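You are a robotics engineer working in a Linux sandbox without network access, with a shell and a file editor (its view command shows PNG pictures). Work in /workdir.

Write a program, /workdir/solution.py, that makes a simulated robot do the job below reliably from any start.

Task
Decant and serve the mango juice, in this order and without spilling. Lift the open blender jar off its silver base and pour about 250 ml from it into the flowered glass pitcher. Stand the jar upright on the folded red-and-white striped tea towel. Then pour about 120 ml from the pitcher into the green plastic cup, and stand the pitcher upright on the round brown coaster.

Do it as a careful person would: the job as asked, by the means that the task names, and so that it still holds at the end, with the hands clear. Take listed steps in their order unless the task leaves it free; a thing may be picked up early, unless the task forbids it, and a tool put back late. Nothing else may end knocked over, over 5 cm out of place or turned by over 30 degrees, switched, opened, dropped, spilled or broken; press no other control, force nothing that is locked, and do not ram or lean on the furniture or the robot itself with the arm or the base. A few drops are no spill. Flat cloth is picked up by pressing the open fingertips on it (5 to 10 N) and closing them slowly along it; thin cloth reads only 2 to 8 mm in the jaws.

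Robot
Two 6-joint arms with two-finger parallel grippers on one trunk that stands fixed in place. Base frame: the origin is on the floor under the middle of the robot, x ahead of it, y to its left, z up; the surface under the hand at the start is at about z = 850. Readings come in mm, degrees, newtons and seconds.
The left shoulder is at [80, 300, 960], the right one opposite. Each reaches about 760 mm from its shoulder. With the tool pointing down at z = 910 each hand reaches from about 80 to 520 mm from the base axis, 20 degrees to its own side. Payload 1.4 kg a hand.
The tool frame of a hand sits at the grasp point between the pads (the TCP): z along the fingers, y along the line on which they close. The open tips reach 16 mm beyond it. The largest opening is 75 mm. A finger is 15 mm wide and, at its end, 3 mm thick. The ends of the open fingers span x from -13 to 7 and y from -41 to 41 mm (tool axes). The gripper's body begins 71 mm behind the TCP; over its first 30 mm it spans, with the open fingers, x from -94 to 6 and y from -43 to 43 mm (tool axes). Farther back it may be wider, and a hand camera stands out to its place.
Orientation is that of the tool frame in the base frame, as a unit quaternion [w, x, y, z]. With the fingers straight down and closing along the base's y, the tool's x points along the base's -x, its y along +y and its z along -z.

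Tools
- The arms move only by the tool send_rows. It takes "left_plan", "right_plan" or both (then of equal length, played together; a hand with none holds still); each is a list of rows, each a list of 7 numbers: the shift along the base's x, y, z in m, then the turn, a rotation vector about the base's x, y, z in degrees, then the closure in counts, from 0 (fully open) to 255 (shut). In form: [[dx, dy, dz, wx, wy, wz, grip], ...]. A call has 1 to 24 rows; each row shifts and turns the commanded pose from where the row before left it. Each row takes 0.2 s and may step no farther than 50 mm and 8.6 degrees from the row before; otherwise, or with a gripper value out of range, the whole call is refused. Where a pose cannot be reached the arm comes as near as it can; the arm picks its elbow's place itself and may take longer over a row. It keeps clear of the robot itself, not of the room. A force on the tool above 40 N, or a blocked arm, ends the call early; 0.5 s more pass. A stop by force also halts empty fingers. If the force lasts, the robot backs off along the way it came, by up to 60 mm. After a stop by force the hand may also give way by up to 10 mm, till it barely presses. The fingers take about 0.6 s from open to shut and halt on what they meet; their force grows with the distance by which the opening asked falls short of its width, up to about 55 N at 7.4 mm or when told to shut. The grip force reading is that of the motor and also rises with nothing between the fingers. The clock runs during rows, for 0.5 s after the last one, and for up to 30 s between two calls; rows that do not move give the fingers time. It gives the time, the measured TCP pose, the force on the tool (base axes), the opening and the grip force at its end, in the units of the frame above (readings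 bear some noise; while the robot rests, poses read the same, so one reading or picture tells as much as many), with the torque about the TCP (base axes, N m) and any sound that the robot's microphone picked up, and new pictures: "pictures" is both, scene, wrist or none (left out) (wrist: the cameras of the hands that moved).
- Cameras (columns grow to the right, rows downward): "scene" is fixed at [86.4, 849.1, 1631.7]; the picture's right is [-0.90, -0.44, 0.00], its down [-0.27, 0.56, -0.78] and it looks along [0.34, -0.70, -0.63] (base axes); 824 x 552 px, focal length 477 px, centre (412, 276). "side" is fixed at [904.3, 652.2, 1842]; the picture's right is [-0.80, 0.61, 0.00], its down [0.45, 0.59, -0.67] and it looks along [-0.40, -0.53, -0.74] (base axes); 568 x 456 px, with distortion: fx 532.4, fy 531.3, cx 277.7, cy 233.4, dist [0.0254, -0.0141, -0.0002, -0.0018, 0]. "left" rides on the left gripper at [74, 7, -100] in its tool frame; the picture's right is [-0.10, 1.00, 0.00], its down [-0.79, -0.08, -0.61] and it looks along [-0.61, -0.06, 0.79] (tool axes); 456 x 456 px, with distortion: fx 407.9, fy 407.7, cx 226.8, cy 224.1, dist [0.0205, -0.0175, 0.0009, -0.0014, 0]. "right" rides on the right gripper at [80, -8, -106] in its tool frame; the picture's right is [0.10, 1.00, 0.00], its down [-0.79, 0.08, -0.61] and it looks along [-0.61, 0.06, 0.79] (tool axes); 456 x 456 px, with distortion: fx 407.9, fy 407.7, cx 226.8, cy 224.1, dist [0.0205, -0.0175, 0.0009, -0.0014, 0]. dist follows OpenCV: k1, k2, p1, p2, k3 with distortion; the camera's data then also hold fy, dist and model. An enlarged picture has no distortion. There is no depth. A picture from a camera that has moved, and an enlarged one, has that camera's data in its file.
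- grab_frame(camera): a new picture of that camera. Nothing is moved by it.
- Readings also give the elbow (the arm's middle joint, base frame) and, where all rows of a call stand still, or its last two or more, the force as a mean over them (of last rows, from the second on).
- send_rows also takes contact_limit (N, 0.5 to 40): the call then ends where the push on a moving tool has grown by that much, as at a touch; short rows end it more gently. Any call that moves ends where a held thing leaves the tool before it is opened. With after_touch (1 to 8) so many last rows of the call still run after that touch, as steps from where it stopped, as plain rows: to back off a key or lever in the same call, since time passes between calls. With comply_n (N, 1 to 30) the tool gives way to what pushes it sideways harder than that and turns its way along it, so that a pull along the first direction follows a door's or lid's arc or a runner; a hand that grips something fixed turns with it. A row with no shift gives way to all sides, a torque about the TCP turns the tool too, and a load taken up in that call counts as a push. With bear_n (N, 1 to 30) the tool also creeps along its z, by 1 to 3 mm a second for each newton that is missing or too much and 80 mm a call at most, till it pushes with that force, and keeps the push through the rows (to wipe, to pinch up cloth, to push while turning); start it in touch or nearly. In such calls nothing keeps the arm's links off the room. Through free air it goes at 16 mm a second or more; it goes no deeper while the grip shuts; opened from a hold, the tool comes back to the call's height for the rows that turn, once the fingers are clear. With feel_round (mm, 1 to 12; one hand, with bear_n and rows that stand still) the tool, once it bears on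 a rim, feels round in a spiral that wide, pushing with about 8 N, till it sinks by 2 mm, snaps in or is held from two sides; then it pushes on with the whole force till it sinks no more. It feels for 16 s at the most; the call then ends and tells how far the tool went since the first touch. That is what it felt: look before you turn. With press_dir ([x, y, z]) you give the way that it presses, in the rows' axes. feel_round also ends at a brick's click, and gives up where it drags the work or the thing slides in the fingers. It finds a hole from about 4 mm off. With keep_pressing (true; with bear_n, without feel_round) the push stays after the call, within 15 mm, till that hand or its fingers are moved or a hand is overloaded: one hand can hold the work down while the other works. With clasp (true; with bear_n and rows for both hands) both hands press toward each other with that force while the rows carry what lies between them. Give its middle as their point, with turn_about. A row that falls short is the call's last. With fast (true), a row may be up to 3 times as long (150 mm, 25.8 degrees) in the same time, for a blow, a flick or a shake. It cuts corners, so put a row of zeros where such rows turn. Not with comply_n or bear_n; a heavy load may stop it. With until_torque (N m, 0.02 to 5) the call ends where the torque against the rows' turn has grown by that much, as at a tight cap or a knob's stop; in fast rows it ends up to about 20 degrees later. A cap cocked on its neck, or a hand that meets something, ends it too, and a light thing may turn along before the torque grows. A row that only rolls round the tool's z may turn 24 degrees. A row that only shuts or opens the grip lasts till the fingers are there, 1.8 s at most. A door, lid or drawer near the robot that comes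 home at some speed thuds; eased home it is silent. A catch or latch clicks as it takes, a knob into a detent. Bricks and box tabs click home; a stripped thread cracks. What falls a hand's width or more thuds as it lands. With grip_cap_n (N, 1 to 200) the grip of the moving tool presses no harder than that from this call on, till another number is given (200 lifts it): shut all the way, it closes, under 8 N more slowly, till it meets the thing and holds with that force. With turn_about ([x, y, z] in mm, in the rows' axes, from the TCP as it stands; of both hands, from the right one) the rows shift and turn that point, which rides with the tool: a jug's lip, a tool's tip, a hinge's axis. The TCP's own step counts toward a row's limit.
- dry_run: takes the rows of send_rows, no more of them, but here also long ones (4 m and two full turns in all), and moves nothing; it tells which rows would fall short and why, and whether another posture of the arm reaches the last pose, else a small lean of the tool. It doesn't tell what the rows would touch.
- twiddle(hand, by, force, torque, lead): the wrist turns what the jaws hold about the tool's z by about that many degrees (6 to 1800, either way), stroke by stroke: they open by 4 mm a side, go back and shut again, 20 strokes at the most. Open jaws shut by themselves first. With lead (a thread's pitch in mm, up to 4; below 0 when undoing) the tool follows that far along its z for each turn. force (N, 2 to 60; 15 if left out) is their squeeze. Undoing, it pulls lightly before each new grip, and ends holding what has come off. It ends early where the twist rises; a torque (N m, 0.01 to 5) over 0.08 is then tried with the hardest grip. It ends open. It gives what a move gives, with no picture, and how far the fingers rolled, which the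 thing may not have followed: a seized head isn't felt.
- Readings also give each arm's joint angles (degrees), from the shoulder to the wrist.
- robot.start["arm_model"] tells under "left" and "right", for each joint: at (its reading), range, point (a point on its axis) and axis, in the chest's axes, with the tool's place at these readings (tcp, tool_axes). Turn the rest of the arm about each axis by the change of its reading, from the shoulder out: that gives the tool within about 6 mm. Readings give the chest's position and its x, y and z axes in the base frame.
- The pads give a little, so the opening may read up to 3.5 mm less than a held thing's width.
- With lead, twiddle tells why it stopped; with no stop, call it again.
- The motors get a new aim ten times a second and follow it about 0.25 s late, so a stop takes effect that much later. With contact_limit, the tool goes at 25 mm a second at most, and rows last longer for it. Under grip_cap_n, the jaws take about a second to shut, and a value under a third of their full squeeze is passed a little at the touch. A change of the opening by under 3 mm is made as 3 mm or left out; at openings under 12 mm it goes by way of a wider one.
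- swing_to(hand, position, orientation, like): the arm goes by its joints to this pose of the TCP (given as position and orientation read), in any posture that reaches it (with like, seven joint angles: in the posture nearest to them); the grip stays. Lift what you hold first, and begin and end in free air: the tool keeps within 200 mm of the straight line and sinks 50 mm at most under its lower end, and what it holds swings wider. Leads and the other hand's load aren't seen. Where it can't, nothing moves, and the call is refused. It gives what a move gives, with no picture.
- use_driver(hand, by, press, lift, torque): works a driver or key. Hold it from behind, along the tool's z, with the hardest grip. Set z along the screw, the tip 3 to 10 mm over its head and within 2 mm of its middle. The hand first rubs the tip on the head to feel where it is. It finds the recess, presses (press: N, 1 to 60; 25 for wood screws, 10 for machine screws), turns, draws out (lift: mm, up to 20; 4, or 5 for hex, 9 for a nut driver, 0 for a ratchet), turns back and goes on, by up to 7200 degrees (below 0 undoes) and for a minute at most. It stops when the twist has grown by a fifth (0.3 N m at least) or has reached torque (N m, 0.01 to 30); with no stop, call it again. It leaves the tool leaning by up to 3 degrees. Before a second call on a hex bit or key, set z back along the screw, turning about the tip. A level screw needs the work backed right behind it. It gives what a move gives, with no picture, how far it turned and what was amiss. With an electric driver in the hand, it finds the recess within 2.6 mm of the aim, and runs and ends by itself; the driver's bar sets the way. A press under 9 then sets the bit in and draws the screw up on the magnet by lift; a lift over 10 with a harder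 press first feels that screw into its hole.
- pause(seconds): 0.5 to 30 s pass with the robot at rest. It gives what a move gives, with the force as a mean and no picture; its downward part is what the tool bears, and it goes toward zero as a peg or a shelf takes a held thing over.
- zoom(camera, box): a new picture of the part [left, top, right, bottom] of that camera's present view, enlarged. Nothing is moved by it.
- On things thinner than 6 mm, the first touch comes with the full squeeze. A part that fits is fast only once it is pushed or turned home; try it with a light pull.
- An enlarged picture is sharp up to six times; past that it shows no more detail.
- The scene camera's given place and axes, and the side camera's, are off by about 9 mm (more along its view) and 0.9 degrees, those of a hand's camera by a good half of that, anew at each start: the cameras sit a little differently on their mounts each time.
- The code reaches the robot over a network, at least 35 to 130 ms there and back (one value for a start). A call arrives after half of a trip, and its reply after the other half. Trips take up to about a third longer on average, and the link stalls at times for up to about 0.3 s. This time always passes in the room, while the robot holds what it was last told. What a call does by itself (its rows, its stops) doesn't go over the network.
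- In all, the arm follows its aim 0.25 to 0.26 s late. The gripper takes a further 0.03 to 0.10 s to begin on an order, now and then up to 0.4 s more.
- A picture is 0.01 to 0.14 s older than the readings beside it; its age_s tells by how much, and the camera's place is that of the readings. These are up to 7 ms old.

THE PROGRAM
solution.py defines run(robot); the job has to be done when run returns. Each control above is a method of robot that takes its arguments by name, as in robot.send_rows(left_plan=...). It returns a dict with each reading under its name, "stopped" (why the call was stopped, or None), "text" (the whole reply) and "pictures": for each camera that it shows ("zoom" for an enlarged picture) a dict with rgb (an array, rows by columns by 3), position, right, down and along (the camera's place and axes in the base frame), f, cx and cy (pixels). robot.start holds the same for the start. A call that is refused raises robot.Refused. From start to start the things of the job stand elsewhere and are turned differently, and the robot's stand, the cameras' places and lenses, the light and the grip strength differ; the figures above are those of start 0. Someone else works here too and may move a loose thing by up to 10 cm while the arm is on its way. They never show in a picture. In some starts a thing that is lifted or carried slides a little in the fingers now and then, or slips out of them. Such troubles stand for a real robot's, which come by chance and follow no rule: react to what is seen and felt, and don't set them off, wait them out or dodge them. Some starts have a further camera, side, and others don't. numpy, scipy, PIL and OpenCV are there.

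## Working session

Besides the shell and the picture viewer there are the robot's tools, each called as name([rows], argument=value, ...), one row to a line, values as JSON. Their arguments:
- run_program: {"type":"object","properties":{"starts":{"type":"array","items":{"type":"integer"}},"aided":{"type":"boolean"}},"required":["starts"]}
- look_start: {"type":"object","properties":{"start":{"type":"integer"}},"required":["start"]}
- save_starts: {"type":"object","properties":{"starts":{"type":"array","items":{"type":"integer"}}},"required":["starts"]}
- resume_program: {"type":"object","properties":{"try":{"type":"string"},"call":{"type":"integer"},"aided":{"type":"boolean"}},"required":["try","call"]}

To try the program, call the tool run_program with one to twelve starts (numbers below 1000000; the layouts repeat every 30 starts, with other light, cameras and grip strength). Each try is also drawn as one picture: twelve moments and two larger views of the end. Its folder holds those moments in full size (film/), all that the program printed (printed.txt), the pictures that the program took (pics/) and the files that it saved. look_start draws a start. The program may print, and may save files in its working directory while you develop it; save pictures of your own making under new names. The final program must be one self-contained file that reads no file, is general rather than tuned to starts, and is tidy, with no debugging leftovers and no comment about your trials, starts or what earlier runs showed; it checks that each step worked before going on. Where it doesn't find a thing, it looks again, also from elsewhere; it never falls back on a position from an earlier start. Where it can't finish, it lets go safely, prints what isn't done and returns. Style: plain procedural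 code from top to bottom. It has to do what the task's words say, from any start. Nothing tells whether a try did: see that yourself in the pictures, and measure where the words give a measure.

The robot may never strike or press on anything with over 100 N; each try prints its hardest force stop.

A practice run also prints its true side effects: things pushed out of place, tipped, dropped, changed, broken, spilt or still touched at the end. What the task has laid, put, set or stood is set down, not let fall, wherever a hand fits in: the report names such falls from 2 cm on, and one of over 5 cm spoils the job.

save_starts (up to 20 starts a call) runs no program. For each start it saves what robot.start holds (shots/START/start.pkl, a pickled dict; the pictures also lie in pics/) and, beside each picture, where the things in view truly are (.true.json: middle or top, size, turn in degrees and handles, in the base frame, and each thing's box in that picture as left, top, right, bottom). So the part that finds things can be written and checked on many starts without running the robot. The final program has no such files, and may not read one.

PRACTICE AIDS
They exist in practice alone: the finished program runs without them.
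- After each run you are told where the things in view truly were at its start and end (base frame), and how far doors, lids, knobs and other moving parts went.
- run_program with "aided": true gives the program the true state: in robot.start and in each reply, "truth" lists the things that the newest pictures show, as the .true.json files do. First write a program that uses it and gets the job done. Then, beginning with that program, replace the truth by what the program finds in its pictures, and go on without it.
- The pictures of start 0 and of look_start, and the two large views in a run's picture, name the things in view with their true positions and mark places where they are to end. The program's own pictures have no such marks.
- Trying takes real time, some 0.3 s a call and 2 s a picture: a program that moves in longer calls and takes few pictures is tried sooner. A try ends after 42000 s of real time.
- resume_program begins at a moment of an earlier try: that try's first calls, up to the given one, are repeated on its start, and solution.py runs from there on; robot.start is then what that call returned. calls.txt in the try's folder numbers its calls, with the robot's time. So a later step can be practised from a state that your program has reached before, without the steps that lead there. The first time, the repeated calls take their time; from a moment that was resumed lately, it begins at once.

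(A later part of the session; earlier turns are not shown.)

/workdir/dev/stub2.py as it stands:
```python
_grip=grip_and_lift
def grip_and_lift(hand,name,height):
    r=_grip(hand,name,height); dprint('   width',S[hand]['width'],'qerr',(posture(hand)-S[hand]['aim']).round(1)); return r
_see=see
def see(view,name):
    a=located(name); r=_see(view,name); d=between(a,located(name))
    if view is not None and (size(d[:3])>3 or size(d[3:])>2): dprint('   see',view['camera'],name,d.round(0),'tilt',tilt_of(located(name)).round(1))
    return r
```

```bash
cd /workdir; ls -la . src dev; wc -l src/* dev/*.py; cat mk2.sh
```

```text
.:
total 108
drwxr-xr-x  9 agent agent  4096 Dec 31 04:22 .
drwxr-xr-x 22 root  root   4096 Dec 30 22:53 ..
drwxr-xr-x  2 agent agent  4096 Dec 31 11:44 dev
-rwxr-xr-x  1 agent agent   171 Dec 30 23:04 mk.sh
-rwxr-xr-x  1 agent agent    95 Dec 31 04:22 mk2.sh
-rw-r--r--  1 agent agent   731 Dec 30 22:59 mont.py
drwxr-xr-x  2 agent agent  4096 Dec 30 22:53 pics
-rwxr-xr-x  1 agent agent   125 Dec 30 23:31 pr.sh
drwxr-xr-x 29 agent agent  4096 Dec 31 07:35 runs
drwxr-xr-x 32 agent agent  4096 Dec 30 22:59 shots
-rw-r--r--  1 agent agent 51835 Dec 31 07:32 solution.py
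drwxr-xr-x  2 agent agent  4096 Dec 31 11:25 src
drwxr-xr-x  3 agent agent  4096 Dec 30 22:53 start0
-rw-r--r--  1 agent agent   735 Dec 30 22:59 tab.py
drwxr-xr-x  2 agent agent  4096 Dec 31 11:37 v

dev:
total 164
drwxr-xr-x 2 agent agent 4096 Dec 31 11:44 .
drwxr-xr-x 9 agent agent 4096 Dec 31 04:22 ..
-rw-r--r-- 1 agent agent 1717 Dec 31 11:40 armerr.py
-rw-r--r-- 1 agent agent 1099 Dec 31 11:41 armerr2.py
-rw-r--r-- 1 agent agent 1154 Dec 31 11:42 col.py
-rw-r--r-- 1 agent agent 3366 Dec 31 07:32 dbg.py
-rw-r--r-- 1 agent agent 1302 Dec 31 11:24 ds.py
-rw-r--r-- 1 agent agent 1067 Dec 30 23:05 e1.py
-rw-r--r-- 1 agent agent 2108 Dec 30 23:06 e2.py
-rw-r--r-- 1 agent agent 1099 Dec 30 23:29 e3.py
-rw-r--r-- 1 agent agent 1270 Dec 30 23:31 e4.py
-rw-r--r-- 1 agent agent 1959 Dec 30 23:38 e5.py
-rw-r--r-- 1 agent agent 1789 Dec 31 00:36 e6.py
-rw-r--r-- 1 agent agent 1834 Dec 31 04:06 e7.py
-rw-r--r-- 1 agent agent 2413 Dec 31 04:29 fake.py
-rw-r--r-- 1 agent agent 1225 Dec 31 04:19 fing.py
-rw-r--r-- 1 agent agent  962 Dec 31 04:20 fing2.py
-rw-r--r-- 1 agent agent 2889 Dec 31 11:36 fingfit.py
-rw-r--r-- 1 agent agent 2262 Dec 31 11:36 fit.py
-rw-r--r-- 1 agent agent 1622 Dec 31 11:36 fitall.py
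-rw-r--r-- 1 agent agent  948 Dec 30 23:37 fric.py
-rw-r--r-- 1 agent agent  429 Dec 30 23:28 jl.py
-rw-r--r-- 1 agent agent 2956 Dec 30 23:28 kin.py
-rw-r--r-- 1 agent agent  182 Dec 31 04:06 lay.py
-rw-r--r-- 1 agent agent  754 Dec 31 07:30 lg.py
-rw-r--r-- 1 agent agent 6330 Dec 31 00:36 mot.py
-rw-r--r-- 1 agent agent  729 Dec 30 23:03 reach1.py
-rw-r--r-- 1 agent agent  793 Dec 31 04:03 reach2.py
-rw-r--r-- 1 agent agent 2277 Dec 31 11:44 replay.py
-rw-r--r-- 1 agent agent 3467 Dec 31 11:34 shape.py
-rw-r--r-- 1 agent agent 1333 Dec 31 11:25 side.py
-rw-r--r-- 1 agent agent 2485 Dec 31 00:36 st.py
-rw-r--r-- 1 agent agent  522 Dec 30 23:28 stiff.py
-rw-r--r-- 1 agent agent 1387 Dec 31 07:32 stub.py
-rw-r--r-- 1 agent agent  439 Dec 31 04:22 stub2.py
-rw-r--r-- 1 agent agent  939 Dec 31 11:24 t_edge.py
-rw-r--r-- 1 agent agent 1192 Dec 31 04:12 t_geo.py
-rw-r--r-- 1 agent agent 1863 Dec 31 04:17 t_plan.py
-rw-r--r-- 1 agent agent  706 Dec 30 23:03 truth.py
-rw-r--r-- 1 agent agent 1445 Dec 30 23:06 vis.py

src:
total 92
drwxr-xr-x 2 agent agent  4096 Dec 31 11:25 .
drwxr-xr-x 9 agent agent  4096 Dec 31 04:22 ..
-rw-r--r-- 1 agent agent  7308 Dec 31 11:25 a_geo.py
-rw-r--r-- 1 agent agent  4828 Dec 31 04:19 b_shapes.py
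-rw-r--r-- 1 agent agent  4888 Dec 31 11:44 c_know.py
-rw-r--r-- 1 agent agent  3553 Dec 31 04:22 d_move.py
-rw-r--r-- 1 agent agent 11031 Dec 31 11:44 e_plan.py
-rw-r--r-- 1 agent agent  5561 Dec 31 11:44 f_view.py
-rw-r--r-- 1 agent agent 21008 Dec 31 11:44 g_see.py
-rw-r--r-- 1 agent agent 10595 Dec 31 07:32 h_task.py
   195 src/a_geo.py
   116 src/b_shapes.py
   131 src/c_know.py
    86 src/d_move.py
   244 src/e_plan.py
   112 src/f_view.py
   414 src/g_see.py
   263 src/h_task.py
    28 dev/armerr.py
    15 dev/armerr2.py
    18 dev/col.py
    57 dev/dbg.py
    24 dev/ds.py
    24 dev/e1.py
    34 dev/e2.py
    20 dev/e3.py
    26 dev/e4.py
    30 dev/e5.py
    28 dev/e6.py
    30 dev/e7.py
    43 dev/fake.py
    21 dev/fing.py
    18 dev/fing2.py
    45 dev/fingfit.py
    39 dev/fit.py
    25 dev/fitall.py
    22 dev/fric.py
     8 dev/jl.py
    65 dev/kin.py
     4 dev/lay.py
    14 dev/lg.py
   119 dev/mot.py
    18 dev/reach1.py
    15 dev/reach2.py
    35 dev/replay.py
    55 dev/shape.py
    21 dev/side.py
     1 dev/st.py
    13 dev/stiff.py
    31 dev/stub.py
     8 dev/stub2.py
    19 dev/t_edge.py
    19 dev/t_geo.py
    26 dev/t_plan.py
    13 dev/truth.py
    25 dev/vis.py
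  2617 total
#!/bin/bash
cat src/[a-f]_*.py dev/stub.py src/h_task.py dev/dbg.py dev/stub2.py > solution.py
```

```bash
cd /workdir; cat src/a_geo.py src/b_shapes.py
```

```text
"""Decant juice from the blender jar into the pitcher, then serve a cup of it.

Lengths are in mm, angles in degrees, forces in N and volumes in ml.  Poses are 4 x 4
matrices; most functions take whole arrays of them.  A thing's frame has its origin under
the middle of its foot, z along its axis and x toward its handle.
"""
import cv2
import numpy as np
from scipy.spatial import cKDTree
from scipy.spatial.transform import Rotation

JAR_POUR = 250.0
CUP_POUR = 120.0
COUNTER = 850.0
HANDS = {"left": 1.0, "right": -1.0}
OTHER = {"left": "right", "right": "left"}
UP = np.array([0.0, 0.0, 1.0])

S = {}      # what the program knows and has commanded; filled by run()


class GiveUp(Exception):
    """A step cannot be done safely."""


# ---------------------------------------------------------------- poses

def shift(x=0.0, y=0.0, z=0.0):
    xyz = np.stack(np.broadcast_arrays(x, y, z), -1)
    T = np.tile(np.eye(4), xyz.shape[:-1] + (1, 1))
    T[..., :3, 3] = xyz
    return T


def turn(axis, angle):
    a = np.radians(angle)
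    i, j = ("xyz".index(axis) + 1) % 3, ("xyz".index(axis) + 2) % 3
    T = np.tile(np.eye(4), np.shape(a) + (1, 1))
    T[..., i, i] = T[..., j, j] = np.cos(a)
    T[..., j, i], T[..., i, j] = np.sin(a), -np.sin(a)
    return T


def inv(T):
    return np.linalg.inv(T)


def place(T):
    return T[..., :3, 3]


def carry(T, points):
    """Points (n, 3) of the frame T, in the outer frame."""
    return np.asarray(points, float) @ np.swapaxes(T[..., :3, :3], -1, -2) + T[..., None, :3, 3]


def nudge(T, d):
    """T shifted by d[:3] and turned about its own origin by the rotation vector d[3:]."""
    d = np.asarray(d, float)
    R = Rotation.from_rotvec(np.radians(d[..., 3:]).reshape(-1, 3)).as_matrix()
    out = shift(*np.moveaxis(place(T) + d[..., :3], -1, 0))
    out[..., :3, :3] = R.reshape(d.shape[:-1] + (3, 3)) @ T[..., :3, :3]
    return out


def between(A, B):
    """The d for which nudge(A, d) is B."""
    R = B[..., :3, :3] @ np.swapaxes(A[..., :3, :3], -1, -2)
    w = Rotation.from_matrix(R.reshape(-1, 3, 3)).as_rotvec().reshape(R.shape[:-1])
    return np.concatenate([place(B) - place(A), np.degrees(w)], -1)


def blend(A, B, n=12):
    return nudge(A, np.linspace(0, 1, n)[:, None] * between(A, B))


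def size(v):
    return np.linalg.norm(v, axis=-1)


def unit(v):
    return v / np.maximum(size(v), 1e-9)[..., None]


def yaw_of(T):
    return np.degrees(np.arctan2(T[..., 1, 0], T[..., 0, 0]))


def tilt_of(T):
    return np.degrees(np.arccos(np.clip(T[..., 2, 2], -1, 1)))


def upright(point, yaw):
    return shift(*np.moveaxis(np.asarray(point, float), -1, 0)) @ turn("z", yaw)


def ring(r, z, n=12):
    a = np.arange(n) * 2 * np.pi / n
    return np.stack([r * np.cos(a), r * np.sin(a), np.full(n, float(z))], -1)


def grid(*values):
    return [v.ravel() for v in np.meshgrid(*values, indexing="ij")]


def pointing(yaw, pitch):
    """The tool with its fingers toward yaw and pitch below level, its camera underneath."""
    return turn("z", yaw) @ turn("y", 90.0 + np.asarray(pitch))


# ---------------------------------------------------------------- the arms

ARM_ROOT = np.array([60.0, 300.0, 960.0])
SHOULDER, UPPER_ARM, FOREARM, WRIST = 20.0, 264.0, 252.3, 74.0
WRIST_IN_TOOL = np.array([-43.7, 0.0, -166.4])
ELBOW_STRAIGHT = 13.76
JOINT_LOW = np.array([-148, -88, -90, -88, 2, -118.0])
JOINT_HIGH = np.array([173, 118, 175, 88, 178, 118.0])
STIFFNESS = np.radians([80, 80, 80, 10, 10, 10.0]) * 1000      # N mm per degree
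FRICTION = np.array([0.12, 0.4, 0.5, 0.42, 0.3, 0.3])          # degrees of lag
FRICTION_PER_SAG = np.array([0, 0.09, 0.07, 0.025, 0.025, 0.015])
NO_LOAD = np.zeros(4)       # a load is (weight * its place in the tool frame, weight)

# Balls (x, y, z, radius) round the hand in the tool frame: fingers, body, wrist and camera.
HAND_BALLS = np.array([
    [-5, 0, -4, 30], [-18, 30, -52, 36], [-18, -30, -52, 36], [-22, 0, -86, 46],
    [-66, 0, -86, 46], [-44, 0, -128, 38], [-44, 0, -166, 44], [12, 0, -130, 14],
    [45, 0, -120, 14], [78, 0, -110, 22.0]])
FINGER_BALLS = 5


def joints_for(hand, T):
    """Joint angles for a tool pose; beyond reach, the elbow's angle falls under straight."""
    s = HANDS[hand]
    x, y, z = T[..., :3, 0], T[..., :3, 1], T[..., :3, 2]
    d = carry(T, WRIST_IN_TOOL[None])[..., 0, :] - ARM_ROOT * [1, s, 1]
    swing = np.arctan2(d[..., 1], d[..., 0])
    out = np.stack([np.cos(swing), np.sin(swing), 0 * swing], -1)
    pitch = np.arctan2((z * out).sum(-1), z[..., 2])
    pitch = np.where(pitch < -1.0, pitch + 2 * np.pi, pitch)
    r = np.hypot(d[..., 0], d[..., 1]) - SHOULDER - WRIST * np.sin(pitch)
    h = d[..., 2] - WRIST * np.cos(pitch)
    c = (r * r + h * h - UPPER_ARM ** 2 - FOREARM ** 2) / (2 * UPPER_ARM * FOREARM)
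    elbow = np.arccos(np.clip(c, -1, 1)) - np.maximum(c - 1, 0)
    q2 = np.arctan2(r, h) - np.arctan2(FOREARM * np.sin(elbow), UPPER_ARM + FOREARM * np.cos(elbow))
    q3 = elbow + np.radians(ELBOW_STRAIGHT)
    q5 = np.pi / 2 + s * np.arcsin(np.clip((z * np.cross(UP, out)).sum(-1), -1, 1))
    under = out * np.cos(pitch)[..., None] - UP * np.sin(pitch)[..., None]
    q6 = s * np.arctan2((under * y).sum(-1), (under * x).sum(-1))
    return np.degrees(np.stack([-s * swing, q2, q3, pitch - q2 - q3, q5, q6], -1))


def arm_frames(hand, q):
    """The frames of the six joints and of the tool."""
    s = HANDS[hand]
    root = shift(*(ARM_ROOT * [1, s, 1])) @ turn("z", -s * q[..., 0])
    shoulder = root @ shift(SHOULDER) @ turn("y", q[..., 1])
    elbow = shoulder @ shift(z=UPPER_ARM) @ turn("y", q[..., 2] - ELBOW_STRAIGHT)
    pitch = elbow @ shift(z=FOREARM) @ turn("y", q[..., 3] + ELBOW_STRAIGHT)
    yaw = pitch @ shift(z=WRIST) @ turn("x", -s * (q[..., 4] - 90))
    roll = yaw @ turn("z", -s * q[..., 5])
    return root, shoulder, elbow, pitch, yaw, roll, roll @ shift(*-WRIST_IN_TOOL)


def tool_at(hand, q):
    return arm_frames(hand, q)[-1]


def sag(hand, q, load):
    """How far each joint must be commanded beyond its aim to bear a load."""
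    s = HANDS[hand]
    *frames, tool = arm_frames(hand, q)
    moment = (tool[..., :3, :] @ load[..., None])[..., 0]
    torques = [sign * (F[..., :3, axis] * np.cross(moment - load[..., 3:] * place(F), UP)).sum(-1)
               for F, axis, sign in zip(frames, (2, 1, 1, 1, 0, 2), (-s, 1, 1, 1, -s, -s))]
    return np.stack(torques, -1) / STIFFNESS


def joint_room(hand, q, load=NO_LOAD):
    """Degrees left to the joint limits with this load, or the reach left in steps of 1.5 mm."""
    both = np.stack([q, q + sag(hand, q, load)]) if load[3] else q[None]
    bend = q[..., 2] - ELBOW_STRAIGHT
    reach = np.where(bend > 0, bend ** 2 / 51, bend / 0.44)
    return np.minimum(np.minimum(both - JOINT_LOW, JOINT_HIGH - both).min((0, -1)), reach / 1.5)


def arm_balls(hand, q):
    """Centres and radii of balls that cover the hand and the arm."""
    _, shoulder, elbow, pitch, _, _, tool = arm_frames(hand, q)
    along = np.array([0.25, 0.5, 0.75, 1.0])[:, None] * UP
    centres = [carry(tool, HAND_BALLS[:, :3]), carry(pitch, [[0, 0, 37], [-58, 0, 68]]),
               carry(elbow, along * FOREARM), carry(shoulder, along * UPPER_ARM)]
    return np.concatenate(centres, -2), np.r_[HAND_BALLS[:, 3], 42, 42, 46, 36, 34, 42, 42, 42, 42, 50]


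# ---------------------------------------------------------------- the things

# Upright cones (x, bottom z, top z, bottom radius, top radius) that cover each thing.
BULK = {
    "jar": [(0, 0, 232, 53, 64), (82, 55, 232, 16, 16), (104, 55, 232, 15, 15)],
    "pitcher": [(0, 0, 165, 70, 42), (0, 165, 216, 42, 49), (-48, 195, 216, 8, 12),
                (66, 180, 207, 14, 14), (91, 100, 200, 11, 11)],
    "cup": [(0, 0, 100, 29, 38)],
    "glass": [(0, 0, 125, 35, 35)],
    "blender": [(0, 0, 112, 110, 110), (0, 112, 165, 98, 62)],
    "towel": [(0, 0, 17, 100, 100)],
    "coaster": [(0, 0, 6, 50, 50)],
}
HEIGHT = {name: max(cone[2] for cone in cones) for name, cones in BULK.items()}
JAR_SEAT = 150.0        # the jar's foot above the foot of the blender

# The inside of each vessel as (radius, z), the tip of its spout, and its weight and centre.
INSIDE = {
    "jar": [(47, 14), (50, 60), (59, 232)],
    "pitcher": [(58, 4), (65, 14), (64, 30), (38, 165), (38, 190), (44, 216)],
    "cup": [(26, 3), (35, 100)],
}
LIP = {"jar": np.array([-64.0, 0, 232]), "pitcher": np.array([-58.0, 0, 216])}
EMPTY = {"jar": (5.9, [14, 0, 85]), "pitcher": (8.2, [8, 0, 95])}
JUICE_WEIGHT = 0.0103

# Where the lip is held while tilting: (tilt, distance back from the mouth, height over it).
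POUR_PATH = {
    "jar": np.array([(0, 110, 170), (30, 70, 145), (50, 30, 98), (60, 10, 70), (70, 4, 48),
                     (80, 4, 33), (95, 4, 26)]),
    "pitcher": np.array([(0, 60, 260), (30, 50, 235), (50, 30, 180), (70, 8, 92), (80, 4, 48),
                         (88, 4, 32), (105, 4, 30)]),
}


def skin(name):
    """Points on the outside of a thing."""
    rings = [ring(r0 + (r1 - r0) * t, z0 + (z1 - z0) * t, 10 if r0 > 20 else 2) + [x, 0, 0]
             for x, z0, z1, r0, r1 in BULK[name] for t in np.linspace(0, 1, 2 + (z1 - z0) // 80)]
    return np.concatenate(rings)


def inner_radius(name, z):
    r, zs = np.array(INSIDE[name], float).T
    return np.interp(z, zs, r, left=0)


def volume_under(name, level):
    z = np.linspace(INSIDE[name][0][1], max(level, INSIDE[name][0][1]), 60)
    return np.pi * np.mean(inner_radius(name, z) ** 2) * (z[-1] - z[0]) / 1000


def level_of(name, volume):
    z = np.linspace(INSIDE[name][0][1], HEIGHT[name], 60)
    return np.interp(volume, [volume_under(name, level) for level in z], z)


def cells(name, tilt):
    """Millilitre by millilitre, the inside of a tilted vessel from its lowest place up."""
    x, z = grid(np.arange(-69, 70, 2.0), np.arange(1, HEIGHT[name], 2.0))
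    ml = 2 * np.sqrt(np.maximum(inner_radius(name, z) ** 2 - x * x, 0)) * 4 / 1000
    height = x * np.sin(np.radians(tilt)) + z * np.cos(np.radians(tilt))
    order = np.argsort(np.where(ml > 0, height, np.inf))[:np.count_nonzero(ml)]
    return np.stack([x, 0 * x, z], -1)[order], height[order], ml[order]


def kept_at(name, tilt):
    """What a vessel can still hold at this tilt."""
    _, height, ml = cells(name, tilt)
    r, z = np.array(INSIDE[name][1:], float).T
    brink = (z * np.cos(np.radians(tilt)) - r * np.sin(np.radians(tilt)))[z > 150].max()
    return ml[height < brink].sum()


def tilt_keeping(name, volume):
    tilts = np.arange(105, 30, -2.5)
    return np.interp(volume, [kept_at(name, t) for t in tilts], tilts)


def load_of(name, grasp, tilt=0.0):
    """The load on a tool that holds the vessel at the pose grasp of the vessel's frame."""
    weight, centre = EMPTY[name]
    points, _, ml = cells(name, tilt)
    juice = JUICE_WEIGHT * ml * (np.cumsum(ml) <= S["juice"][name])
    return inv(grasp) @ np.r_[weight * np.array(centre) + juice @ points, weight + juice.sum()]


def handle_grasps(name):
    """Tool poses across the handle, from either side: the jaws close toward the vessel."""
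    if name == "jar":
        side, pitch, z = grid([-90, 90], [-20, -15, -11, -8, -4, 0, 5], [108, 134])
        bar = shift(101 + 0.04 * z, 0, z) @ turn("y", 2.3)
    else:
        side, pitch, z = grid([-90, 90], np.arange(0, 31, 5), [137])
        bar = shift(93, 0, z)
    return bar @ pointing(side, pitch) @ shift(z=8)


def rim_grasps():
    """Tool poses that pinch the pitcher's rim lengthwise, away from its spout and handle."""
    spot, side, pitch = grid([-130, -110, -90, -70, -50, 50, 70, 90, 110, 130], [-1, 1], [20, 30, 40])
    lean = turn("z", spot) @ shift(40, 8 * side, 204) @ turn("y", 10)
    return lean @ pointing(90 * side, pitch)


def pouring(name, mouth, yaw, tilt):
    """The pose of a vessel at this tilt on its way to pour into the given mouth."""
    tilts, back, height = POUR_PATH[name].T
    lip = shift(np.interp(tilt, tilts, back), 0, np.interp(tilt, tilts, height))
    return upright(mouth, yaw) @ lip @ turn("y", -np.asarray(tilt)) @ shift(*-LIP[name])


def top_of(name):
    return place(located(name)) + HEIGHT[name] * UP
```

```bash
cd /workdir; cat src/c_know.py src/d_move.py
```

```text
# ---------------------------------------------------------------- what is known, and how well
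#
# One Kalman filter holds the poses of the things and of the cameras, and the offsets of the
# joints from their readings.  A hand's camera and a held vessel hang on that hand.

OFFSET_SPREAD = np.array([0.8, 1.5, 1.7, 2.5, 1.5, 2.4])


def spread(mm, degrees):
    """The covariance of a pose with these standard deviations."""
    return np.diag(np.r_[np.broadcast_to(mm, 3), np.broadcast_to(degrees, 3)] ** 2.0)


def standing_spread(mm, yaw):
    return spread([mm, mm, 0.5], [0.15, 0.15, yaw])


def grip_spread(name, mm, degrees):
    """The covariance of a held vessel that shifts and turns about the grasp point."""
    T = S["pose"][name]
    A = between(T, nudge(np.eye(4), 0.01 * np.eye(6)) @ T).T / 0.01
    return A @ spread(mm, degrees) @ A.T


def block(name):
    k = 6 * S["order"].index(name)
    return slice(k, k + 6)


def believe(name, value, cov, parent=None):
    """Start a pose, or an arm's offsets, afresh."""
    if name not in S["order"]:
        S["order"].append(name)
        S["cov"] = np.pad(S["cov"], (0, 6))
    S["pose"][name], S["parent"][name] = value, parent
    S["cov"][block(name)] = S["cov"][:, block(name)] = 0
    doubt(name, cov)


def doubt(name, cov):
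    S["cov"][block(name), block(name)] += cov


def posture(hand):
    """The true angles of an arm's joints."""
    return S["read"][hand] + S["pose"][hand]


def located(name, dx=None):
    """The pose of a tool, camera or thing, optionally for a change dx of the filter's state."""
    if name is None:
        return np.eye(4)
    d = np.zeros(6) if dx is None else dx[..., block(name)]
    if name in HANDS:
        return tool_at(name, posture(name) + d)
    return located(S["parent"][name], dx) @ nudge(S["pose"][name], d)


def seen_from(frame, name):
    """A pose in another frame, and its derivative by the filter's state."""
    dx = np.eye(len(S["cov"])) * 0.01
    T = inv(located(frame)) @ located(name)
    return T, between(T, inv(located(frame, dx)) @ located(name, dx)).T / 0.01


def hang(name, parent):
    """Let a thing move with a hand from now on, or with none."""
    T, H = seen_from(parent, name)
    F = np.eye(len(S["cov"]))
    F[block(name)] = H
    S["cov"], S["pose"][name], S["parent"][name] = F @ S["cov"] @ F.T, T, parent


def correct(H, residual, noise):
    """Take in the measurement H dx = residual, which has the covariance noise."""
    P = S["cov"]
    gain = np.linalg.solve(H @ P @ H.T + noise, H @ P).T
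    P = P - gain @ H @ P
    S["cov"], dx = (P + P.T) / 2, gain @ residual
    for name in S["order"]:
        if name in HANDS:
            S["pose"][name] = S["pose"][name] + dx[block(name)]
            S[name]["aim"] = S[name]["aim"] + dx[block(name)]
        else:
            S["pose"][name] = nudge(S["pose"][name], dx[block(name)])


def camera_pose(picture):
    T = shift(*picture["position"])
    axes = np.array([picture["right"], picture["down"], picture["along"]], float).T
    T[:3, :3] = Rotation.from_matrix(axes).as_matrix()
    return T


def reading(reply, hand):
    w, x, y, z = reply[hand + "_orientation"]
    T = shift(*reply[hand + "_position"])
    T[:3, :3] = Rotation.from_quat([x, y, z, w]).as_matrix()
    return T


def take_readings(reply):
    """Follow the arms' readings; play in the joints and in the grip adds doubt as they move."""
    read = {hand: np.delete(reply[hand + "_joint angles"], 2) for hand in HANDS}
    for hand in HANDS:
        moved = np.minimum(np.abs(read[hand] - S["read"][hand]).max() / 15, 1)
        doubt(hand, np.diag((0.12 * OFFSET_SPREAD) ** 2) * moved)
        if S[hand]["holds"]:
            doubt(S[hand]["holds"], grip_spread(S[hand]["holds"], 0.8, 0.6) * moved)
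        S[hand]["width"] = reply[hand + "_gripper_width"]
    S["read"] = read


def begin(robot):
    start = robot.start
    S.clear()
    S.update(robot=robot, random=np.random.default_rng(1), pose={}, parent={}, order=[], cov=np.zeros((0, 0)),
             found=[], lens={}, juice={"jar": 400.0, "pitcher": 0.0, "cup": 0.0},
             read={hand: np.delete(start[hand + "_joint angles"], 2) for hand in HANDS})
    for hand in HANDS:
        S[hand] = dict(aim=S["read"][hand], command=reading(start, hand), trim=np.zeros(6), lag=np.zeros(6),
                       load=NO_LOAD, holds=None, opening=75.0, width=75.0)
        believe(hand, np.zeros(6), np.diag(OFFSET_SPREAD ** 2))
    for camera, picture in start["pictures"].items():
        S["lens"][camera] = dict(picture, size=np.array(picture["rgb"].shape[1::-1]), white=white_of(picture["rgb"]))
        if camera in HANDS:
            believe(camera + " camera", inv(reading(start, camera)) @ camera_pose(picture), spread(4.5, 0.35), camera)
        else:
            believe(camera + " camera", camera_pose(picture), spread(8.0, 0.7))
# ---------------------------------------------------------------- moving a soft arm

def send(hand, postures, loads):
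    """One call: command the postures, each beyond its aim by the sag and the friction."""
    arm, rows = S[hand], []
    grip = int(round(255 * (1 - arm["opening"] / 75)))
    for q, load in zip(postures, loads):
        arm["lag"] = np.clip(arm["lag"] + 8 * (q - arm["aim"]), -1, 1)
        bend = sag(hand, q, load)
        lead = (FRICTION + FRICTION_PER_SAG * np.abs(bend)) * arm["lag"]
        command = tool_at(hand, np.clip(q + bend + lead + arm["trim"], JOINT_LOW, JOINT_HIGH))
        step = between(arm["command"], command)
        parts = int(max(size(step[:3]) / 49, size(step[3:]) / 8.5)) + 1
        rows += [[*map(float, step / parts * [0.001, 0.001, 0.001, 1, 1, 1]), grip]] * parts
        arm.update(aim=q, load=load, command=command)
    for k in range(0, len(rows), 24):
        reply = S["robot"].send_rows(**{hand + "_plan": rows[k:k + 24]})
        take_readings(reply)
        if reply["stopped"]:
            arm.update(aim=posture(hand), command=located(hand + " reading"))
            raise GiveUp(f"the {hand} arm was stopped: {reply['stopped']}")


def posture(hand):
    return joints_for(hand, located(hand + " reading"))


def follow(hand, path, pace=1.0, load=None, rows=2):
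    """Ease along a path of postures, while the load changes to the given one."""
    arm = S[hand]
    path = np.vstack([arm["aim"], path])
    tools = tool_at(hand, path)
    steps = between(tools[:-1], tools[1:])
    way = np.r_[0, np.cumsum(np.maximum(size(steps[:, :3]) / 22, size(steps[:, 3:]) / 4) / pace + 1e-6)]
    calls = int(way[-1] / 22) + 1
    rows = max(int(way[-1] / calls) + 2, rows)
    t = np.linspace(0, 1, rows + 1)[1:]
    first, last = arm["load"], arm["load"] if load is None else load
    for k in range(calls):
        share = (k + t - 0.4 * np.sin(2 * np.pi * t) / (2 * np.pi)) / calls
        postures = np.stack([np.interp(share * way[-1], way, joint) for joint in path.T], -1)
        send(hand, postures, first + share[:, None] * (last - first))


def reading_for(hand, T):
    """What the tool will read when it truly is at the pose T."""
    return T @ inv(S["pose"][hand])


def slide(hand, tools, **how):
    """Move the true tool through the given poses on straight lines."""
    corners = np.concatenate([tool_at(hand, S[hand]["aim"])[None], reading_for(hand, tools).reshape(-1, 4, 4)])
    line = np.concatenate([blend(A, B, 7)[1:] for A, B in zip(corners, corners[1:])])
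    follow(hand, joints_for(hand, line), **how)


def travel(hand, T):
    """Take the true tool to the pose T, round whatever is in the way."""
    follow(hand, route(hand, joints_for(hand, reading_for(hand, T))), 0.9 if S[hand]["holds"] else 1.4)


def settle(hand, mm=1.5):
    """Trim the command until the arm reads what it aims at."""
    arm = S[hand]
    for _ in range(3):
        off = between(located(hand + " reading"), tool_at(hand, arm["aim"]))
        if size(off[:3]) < mm and size(off[3:]) < 0.4 * mm:
            return
        arm["trim"] = np.clip(arm["trim"] + 0.7 * (arm["aim"] - posture(hand)), -6, 6)
        follow(hand, arm["aim"])


def relax(hand):
    """Aim at where the arm is, so that it pushes no more than its load needs."""
    S[hand].update(aim=posture(hand), trim=np.zeros(6), lag=np.zeros(6))


def set_jaws(hand, opening):
    S[hand]["opening"] = opening
    follow(hand, S[hand]["aim"], rows=5)


def wait(seconds):
    take_readings(S["robot"].pause(seconds=seconds))
```

```bash
cd /workdir; cat src/e_plan.py src/f_view.py
```

```text
# ---------------------------------------------------------------- room to move

ROOMY = 9.0         # room is counted in degrees to a joint limit, or in units of 2.5 mm of gap
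TIGHT = 1.5
CARRY_HEIGHT = COUNTER + 150


def cones_of(poses):
    """The cones (x, y, z0, z1, r0, r1) that cover the given standing things."""
    rows = [[*carry(T, [[x, 0, 0]])[0, :2], T[2, 3] + z0, T[2, 3] + z1, r0, r1]
            for name, T in poses.items() for x, z0, z1, r0, r1 in BULK[name.split()[0]]]
    return np.array(rows).reshape(-1, 6)


def standing(*without):
    """The poses of all known things that no hand holds."""
    return {name: located(name) for name in S["found"]
            if name not in without and not S["parent"][name]}


def gap(points, radii, poses):
    """The least distance from balls (..., n, 3) to the given standing things."""
    least = np.full(points.shape[:-2], 500.0)
    for x, y, z0, z1, r0, r1 in cones_of(poses):
        z = points[..., 2]
        side = np.hypot(points[..., 0] - x, points[..., 1] - y) - np.interp(z, [z0, z1], [r0, r1])
        end = np.maximum(z - z1, z0 - z)
        d = np.hypot(np.maximum(side, 0), np.maximum(end, 0)) + np.minimum(np.maximum(side, end), 0)
        least = np.minimum(least, (d - radii).min(-1))
    return least


def ball_gap(points, radii, centres, others):
    d = (points ** 2).sum(-1)[..., None] + (centres ** 2).sum(-1) - 2 * points @ centres.T
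    return ((np.sqrt(np.maximum(d, 0)) - others).min(-1) - radii).min(-1)


def moving_balls(hand, q, name=None, grasp=None):
    """Balls round an arm in the postures q, and round what it holds."""
    centres, radii = arm_balls(hand, q)
    if name is None:
        return centres, radii
    points = carry(tool_at(hand, q) @ inv(grasp), skin(name))
    return np.concatenate([centres, points], -2), np.r_[radii, np.full(points.shape[-2], 3.0)]


def holding(hand):
    """What a hand holds and the tool's pose in that thing's frame, or two times None."""
    name = S[hand]["holds"]
    return (name, inv(S["pose"][name])) if name else (None, None)


def room(hand, q, poses, name=None, grasp=None, load=NO_LOAD, avoid=None):
    """The room of an arm in the postures q among standing things and the balls to avoid."""
    centres, radii = moving_balls(hand, q, name, grasp)
    arm = len(arm_balls(hand, np.zeros(6))[1])
    clear = np.minimum(gap(centres, radii, poses), (centres[..., :arm, 2] - radii[:arm]).min(-1) - COUNTER)
    if avoid is not None:
        clear = np.minimum(clear, ball_gap(centres, radii, *avoid) - 10)
    return np.minimum(joint_room(hand, q, load), clear / 2.5)


def other_arm(hand):
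    other = OTHER[hand]
    return moving_balls(other, S[other]["aim"], *holding(other))


def route(hand, goal):
    """Postures that lead round all obstacles to the posture goal; a held vessel stays upright."""
    start, rng = S[hand]["aim"], S["random"]
    name, grasp = holding(hand)
    t = np.linspace(0, 1, 37)
    bumps = np.stack([np.interp(t, [0, 1 / 3, 2 / 3], [0, 1, 0]), np.interp(t, [1 / 3, 2 / 3, 1], [0, 1, 0])], -1)
    for spread, count in ((0, 1), (0.5, 60), (1, 150), (1.8, 300)):
        detours = bumps @ (rng.normal(size=(count, 2, 6)) * 0.6 + rng.normal(size=(count, 1, 6))) * spread
        if name:
            A, B = tool_at(hand, np.stack([start, goal])) @ inv(grasp)
            vessel = nudge(A, t[:, None] * between(A, B) + detours * [50, 50, 40, 0, 0, 12])
            q = joints_for(hand, vessel @ grasp)
        else:
            q = start + t[:, None] * (goal - start) + detours * [16, 18, 18, 20, 16, 10]
        free = room(hand, q, standing(), name, grasp, S[hand]["load"], other_arm(hand))
        wanted = np.minimum(ROOMY, np.minimum(free[0, 0] + 20 * t, free[0, -1] + 20 * (1 - t)))
        lack = np.maximum(wanted - free, 0).max(-1)
        if name:
            lowest = min(A[2, 3], B[2, 3], CARRY_HEIGHT) - 5
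            lack = np.maximum(lack, (lowest - vessel[..., 2, 3].min(-1)) / 2.5)
        best = np.argmin(size(np.diff(q, axis=1)).sum(-1) + 100 * lack)
        if lack[best] < 1 + 2 * spread:
            return q[best]
    raise GiveUp(f"no free way for the {hand} arm")


# ---------------------------------------------------------------- choosing grasps and poses

YAWS = np.arange(-180, 180, 7.5)


def way_in(grasp):
    """Tool poses that lead to a grasp: from behind a handle, or from above the rim."""
    share = np.linspace(1, 0, 5)
    if grasp[2, 3] > 190:
        return shift(z=45 * share) @ grasp
    back = -62 * unit(grasp[:3, 2] * [1, 1, 0])
    return shift(back[0] * share, back[1] * share, 14 * share) @ grasp


def way_out(grasp):
    """The way back from a grasp; the fingers dip, which lifts the camera off the counter."""
    dip = max(np.degrees(np.arcsin(grasp[2, 2])) + 8, 0)
    return way_in(grasp)[::-1] @ turn("y", np.linspace(0, dip, 5))


def pick_room(hand, name, poses, grasp, around, lift):
    """The room for taking a vessel that stands at any of the poses."""
    free = room(hand, joints_for(hand, poses[..., None, :, :] @ way_in(grasp)[::2]), around).min(-1)
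    raised = shift(z=np.array([0, lift])) @ poses[..., None, :, :] @ grasp
    loaded = joint_room(hand, joints_for(hand, raised), load_of(name, grasp)).min(-1)
    return np.minimum(free, loaded)


def eased(held, planned, share):
    """A grasp that makes up for a share of a slide by letting the vessel lean on its foot's edge."""
    lean = between(held, planned)[3:5]
    return nudge(np.eye(4), np.multiply.outer(share, np.r_[0, 0, size(lean), lean, 0])) @ held


def pour_tools(name, mouth, yaw, tilts, held, planned):
    """The tool's poses for pouring; the nearer upright, the more the vessel may lean."""
    return pouring(name, mouth, yaw, tilts) @ eased(held, planned, np.clip(1 - tilts / 55, 0, 1))


def pour_room(hand, name, grasp, planned, mouth, around):
    """For each of YAWS, the room for tilting a vessel over a mouth."""
    tilts = np.array([0, 25, 50, 65, 75, 85, POUR_PATH[name][-1, 0]])
    q = joints_for(hand, pour_tools(name, mouth, YAWS[:, None], tilts, grasp, planned))
    free = joint_room(hand, q).min(-1)
    near = free > 0
    free[near] = room(hand, q[near], around, name, grasp, load_of(name, grasp, 30)).min(-1)
    return free


def stand_room(hand, name, grasp, spot, around):
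    """For each of YAWS, the room for standing a vessel on a spot and drawing the hand off."""
    down = upright(spot, YAWS)
    q = joints_for(hand, shift(z=np.array([0, 60, CARRY_HEIGHT - spot[2]])) @ down[:, None] @ grasp)
    free = room(hand, q, around, name, grasp).min(-1)
    free = np.minimum(free, joint_room(hand, q, load_of(name, grasp)).min(-1) + 10)
    return np.minimum(free, room(hand, joints_for(hand, down @ way_out(grasp)[-1]), around)) + 1


def best_yaw(free, near):
    """The yaw with enough room that is the least turn away from the yaw near."""
    turned = np.abs((YAWS - near + 180) % 360 - 180)
    k = np.argmax(np.minimum(free, 2 * ROOMY) - turned / 30)
    if free[k] < -2:
        raise GiveUp("the place is out of reach or too crowded")
    return YAWS[k]


def lift_of(name):
    return 22.0 if name == "jar" else CARRY_HEIGHT - COUNTER


def around_later(name):
    """The things that will stand round a vessel when its turn comes."""
    around = standing(name, "towel", "coaster")
    if name == "pitcher" and S["juice"]["pitcher"] == 0:
        around["jar"] = upright(top_of("towel"), 90)
    return around


def serving_options(name, into, onto):
    """Each (hand, grasp, room for the pour and for standing the vessel down afterwards)."""
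    around, options = around_later(name), []
    for hand in HANDS:
        for grasp in handle_grasps(name):
            free = stand_room(hand, name, grasp, top_of(onto), around).max()
            if free > 0:
                free = min(free, pour_room(hand, name, grasp, grasp, top_of(into), around).max())
            options.append((hand, grasp, free))
    return options


def grasp_rooms(name, poses, options, ignore=()):
    """The room of each option (first axis) for a vessel that stands at each of the poses."""
    around = {k: T for k, T in around_later(name).items() if k not in ignore}
    return np.array([np.minimum(free, pick_room(hand, name, poses, grasp, around, lift_of(name)))
                     if free > 0 else np.full(poses.shape[:-2], free - 50.0)
                     for hand, grasp, free in options])


def liking(options):
    """Better is a nearly level grasp that turns the spout toward the other hand's camera."""
    return np.array([-4 * abs(grasp[2, 2] + 0.1) - 3 * (grasp[1, 2] * HANDS[hand] > 0)
                     for hand, grasp, _ in options])


def choose_grasp(name, options, ignore=()):
    """The hand and the handle grasp with the most room, and that room."""
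    free = grasp_rooms(name, located(name), options, ignore)
    k = np.argmax(np.minimum(free, 1.6 * ROOMY) + liking(options))
    return options[k][0], options[k][1], free[k]


def choose_shift(options, keep_clear):
    """How to move the pitcher by its rim: its handle within easy reach, clear of some balls."""
    now = located("pitcher")
    dx, dy, dyaw = grid([0, -40, -80, -120], [-60, 0, 60], np.arange(-105, 106, 15))
    moves = np.stack([dx, dy, 0 * dx, 0 * dx, 0 * dx, dyaw], -1)
    ways = nudge(now, moves[:, None] * np.linspace(0, 1, 6)[:, None])
    around = standing("pitcher")
    clear = gap(carry(ways, skin("pitcher")), 0.0, around)
    clear = np.minimum(clear[:, -1], clear[:, 1:].min(-1) + 10) / 2.5
    on_counter = ways[:, -1, 0, 3] > min(place(located(k))[0] for k in ("cup", "coaster")) + 40
    gain = (np.minimum(grasp_rooms("pitcher", ways[:, -1], options), ROOMY) + liking(options)[:, None]).max(0)
    if keep_clear is not None:
        beside = gap(carry(inv(ways[:, -1]), keep_clear[0]), keep_clear[1], {"pitcher": np.eye(4)})
        gain = np.minimum(gain, beside / 2.5)
    gain = np.where(on_counter | (dx == 0), gain, -99) - np.hypot(dx, dy) / 80 - np.abs(dyaw) / 60
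    best = (-np.inf,)
    for hand in HANDS:
        for grasp in rim_grasps():
            start = pick_room(hand, "pitcher", now, grasp, around, 20)
            if start < TIGHT:
                continue
            q = joints_for(hand, shift(z=15) @ ways @ grasp)
            free = room(hand, q, around, load=load_of("pitcher", grasp)).min(-1)
            free = np.minimum(np.minimum(free, start), clear)
            score = gain + 2 * np.minimum(free - 0.7 * ROOMY, 0) - 12 * grasp[2, 2]
            score[free < TIGHT] = -np.inf
            if score.max() > best[0]:
                best = (score.max(), hand, grasp, ways[np.argmax(score), -1])
    if len(best) == 1:
        raise GiveUp("the pitcher is out of reach")
    return best[1:]


def swept(hand, tools, name=None, grasp=None):
    """The balls that an arm passes through in the given tool poses."""
    centres, radii = moving_balls(hand, joints_for(hand, tools), name, grasp)
    return centres.reshape(-1, 3), np.tile(radii, len(tools))


# ---------------------------------------------------------------- pictures and viewpoints

# The inner and the outer edge of a finger as its camera sees them, y counted outward from the pad.
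FINGER_EDGES = (np.array([(-1.8, 0.3, 17.7), (-15.5, 0.1, 3), (-33.8, 1.2, -18.1), (-52, 2.4, -38)]),
                np.array([(6.1, 2, 19.8), (6.2, 7.2, -10.7), (7.4, 24.2, -54.9)]))
PALM = np.array([[8, -70, -62], [8, 70, -62], [8, 70, -95], [8, -70, -95]])


def finger_edges(side, width):
    return [(edge + [0, width / 2, 0]) * [1, side, 1] for edge in FINGER_EDGES]


def project(view, points):
    """Pixels of points given in the camera's frame."""
    return points[..., :2] / np.maximum(points[..., 2:], 1) * view["f"] + [view["cx"], view["cy"]]


def own_fingers(view, hand, width):
    """A mask of where a hand hides the view of its own camera."""
    mask = np.zeros(view["size"][::-1], np.uint8)
    parts = [PALM]
    for side in (1, -1):
        inner, outer = finger_edges(side, width)
        parts.append(np.vstack([inner, inner[-1] - [30, 0, 36], outer[-1] - [0, 0, 25], outer[::-1]]))
    for part in parts:
        cv2.fillPoly(mask, [project(view, carry(inv(S["pose"][hand + " camera"]), part)).astype(np.int32)], 1)
    return mask


def blockers(camera, *without):
    """Balls round the arms and the opaque things that may hide something from a camera."""
    balls = [arm_balls(hand, posture(hand)) for hand in HANDS if hand != camera]
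    for name, T in standing(*without).items():
        if name in ("blender", "cup", "jar"):
            _, _, top, low, high = BULK[name][0]
            z = np.linspace(0.3, 0.8, 3) * HEIGHT[name]
            balls.append((carry(T, z[:, None] * UP), np.full(3, min(low, high, 85))))
    return np.concatenate([c for c, _ in balls]), np.concatenate([r for _, r in balls])


def hidden(eye, points, balls):
    """Which points (n, 3) lie behind a ball as seen from each eye (..., 3)."""
    rays, offsets = points - eye[..., None, :], balls[0] - eye[..., None, :]
    along = unit(rays) @ np.swapaxes(offsets, -1, -2)
    aside = (offsets ** 2).sum(-1)[..., None, :] - along ** 2
    return ((aside < balls[1] ** 2) & (along > 0) & (along < size(rays)[..., None] - balls[1] / 2)).any(-1)


def in_sight(camera, poses, points, balls):
    """Which points a camera would see from each of the poses."""
    lens = S["lens"][camera]
    local = carry(inv(poses), points)
    pixels = project(lens, local).astype(int)
    seen = (local[..., 2] > 50) & (pixels > 12).all(-1) & (pixels < lens["size"] - 12).all(-1)
    if camera in HANDS:
        pixels = np.clip(pixels, 0, lens["size"] - 1)
        seen &= own_fingers(lens, camera, 75)[pixels[..., 1], pixels[..., 0]] == 0
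    return seen & ~hidden(place(poses), points, balls)


def viewpoints(hand, points, elevation, distance, avoid=None, names=(), facing=None):
    """The best few tool poses from which a hand's camera sees the points.

    They keep clear of the balls to avoid, and rather look against the direction facing."""
    rng, n = S["random"], 14000
    root = ARM_ROOT * [1, HANDS[hand], 1]
    eyes = root + rng.uniform([60, -520, -40], [600, 520, 520], (n, 3))
    ray = (points.min(0) + points.max(0)) / 2 - eyes
    rise = np.degrees(np.arcsin(-unit(ray)[:, 2]))
    cameras = (upright(eyes, np.degrees(np.arctan2(ray[:, 1], ray[:, 0]))) @ turn("y", 90 + rise)
               @ turn("z", 90 + rng.uniform(-125, 125, n))
               @ turn("x", rng.normal(-6, 7, n)) @ turn("y", rng.normal(0, 5, n)))
    tools = cameras @ inv(S["pose"][hand + " camera"])
    q = joints_for(hand, tools)
    score = -((rise - elevation) / 40) ** 2 - 0.8 * np.log(size(ray) / distance) ** 2 - size(ray) / 3000
    score -= size(q - S[hand]["aim"]) / 1500
    if facing is not None:
        score -= 0.25 * np.maximum(unit(ray) @ facing, -0.2)
    wrist = carry(tools, WRIST_IN_TOOL[None])[:, 0] - root
    keep = np.flatnonzero((joint_room(hand, q) > 6) & (size(wrist[:, :2]) > 130) & (wrist[:, 0] > 0))
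    keep = keep[np.argsort(-score[keep])]
    others, balls = other_arm(hand), blockers(hand, *names)
    if avoid is not None:
        others = tuple(np.concatenate(pair) for pair in zip(others, avoid))
        balls = tuple(np.concatenate([a, b[avoid[1] > 25]]) for a, b in zip(balls, avoid))
    clear = [room(hand, part, standing(), avoid=(others[0], others[1] + 20)) > 6 for part in np.array_split(q[keep], 24)]
    keep = keep[np.concatenate(clear)][:400]
    score = score[keep] + 1.5 * in_sight(hand, cameras[keep], points, balls).mean(-1)
    return tools[keep[np.argsort(-score)[:6]]]


def snap(camera, points=None, margin=30.0):
    """A picture from a camera, enlarged round the given points; None if they are out of view."""
    lens = S["lens"][camera]
    low, high = np.zeros(2), lens["size"]
    if points is not None:
        local = carry(inv(located(camera + " camera")), points)
        pixels = project(lens, local)
        pad = margin * lens["f"] / max(local[:, 2].mean(), 50)
        low, high = np.clip([pixels.min(0) - pad, pixels.max(0) + pad], 0, lens["size"])
        if (high - low).min() < 25:
            return None
    reply = S["robot"].zoom(camera=camera, box=[int(v) for v in (*low, *high)])
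    view = reply["pictures"]["zoom"]
    return dict(view, camera=camera, size=np.array(view["rgb"].shape[1::-1]), read=S["read"],
                widths={hand: S[hand]["width"] for hand in HANDS})


def outline_of(*names):
    return np.concatenate([carry(located(name), skin(name.split()[0])) for name in names])
```

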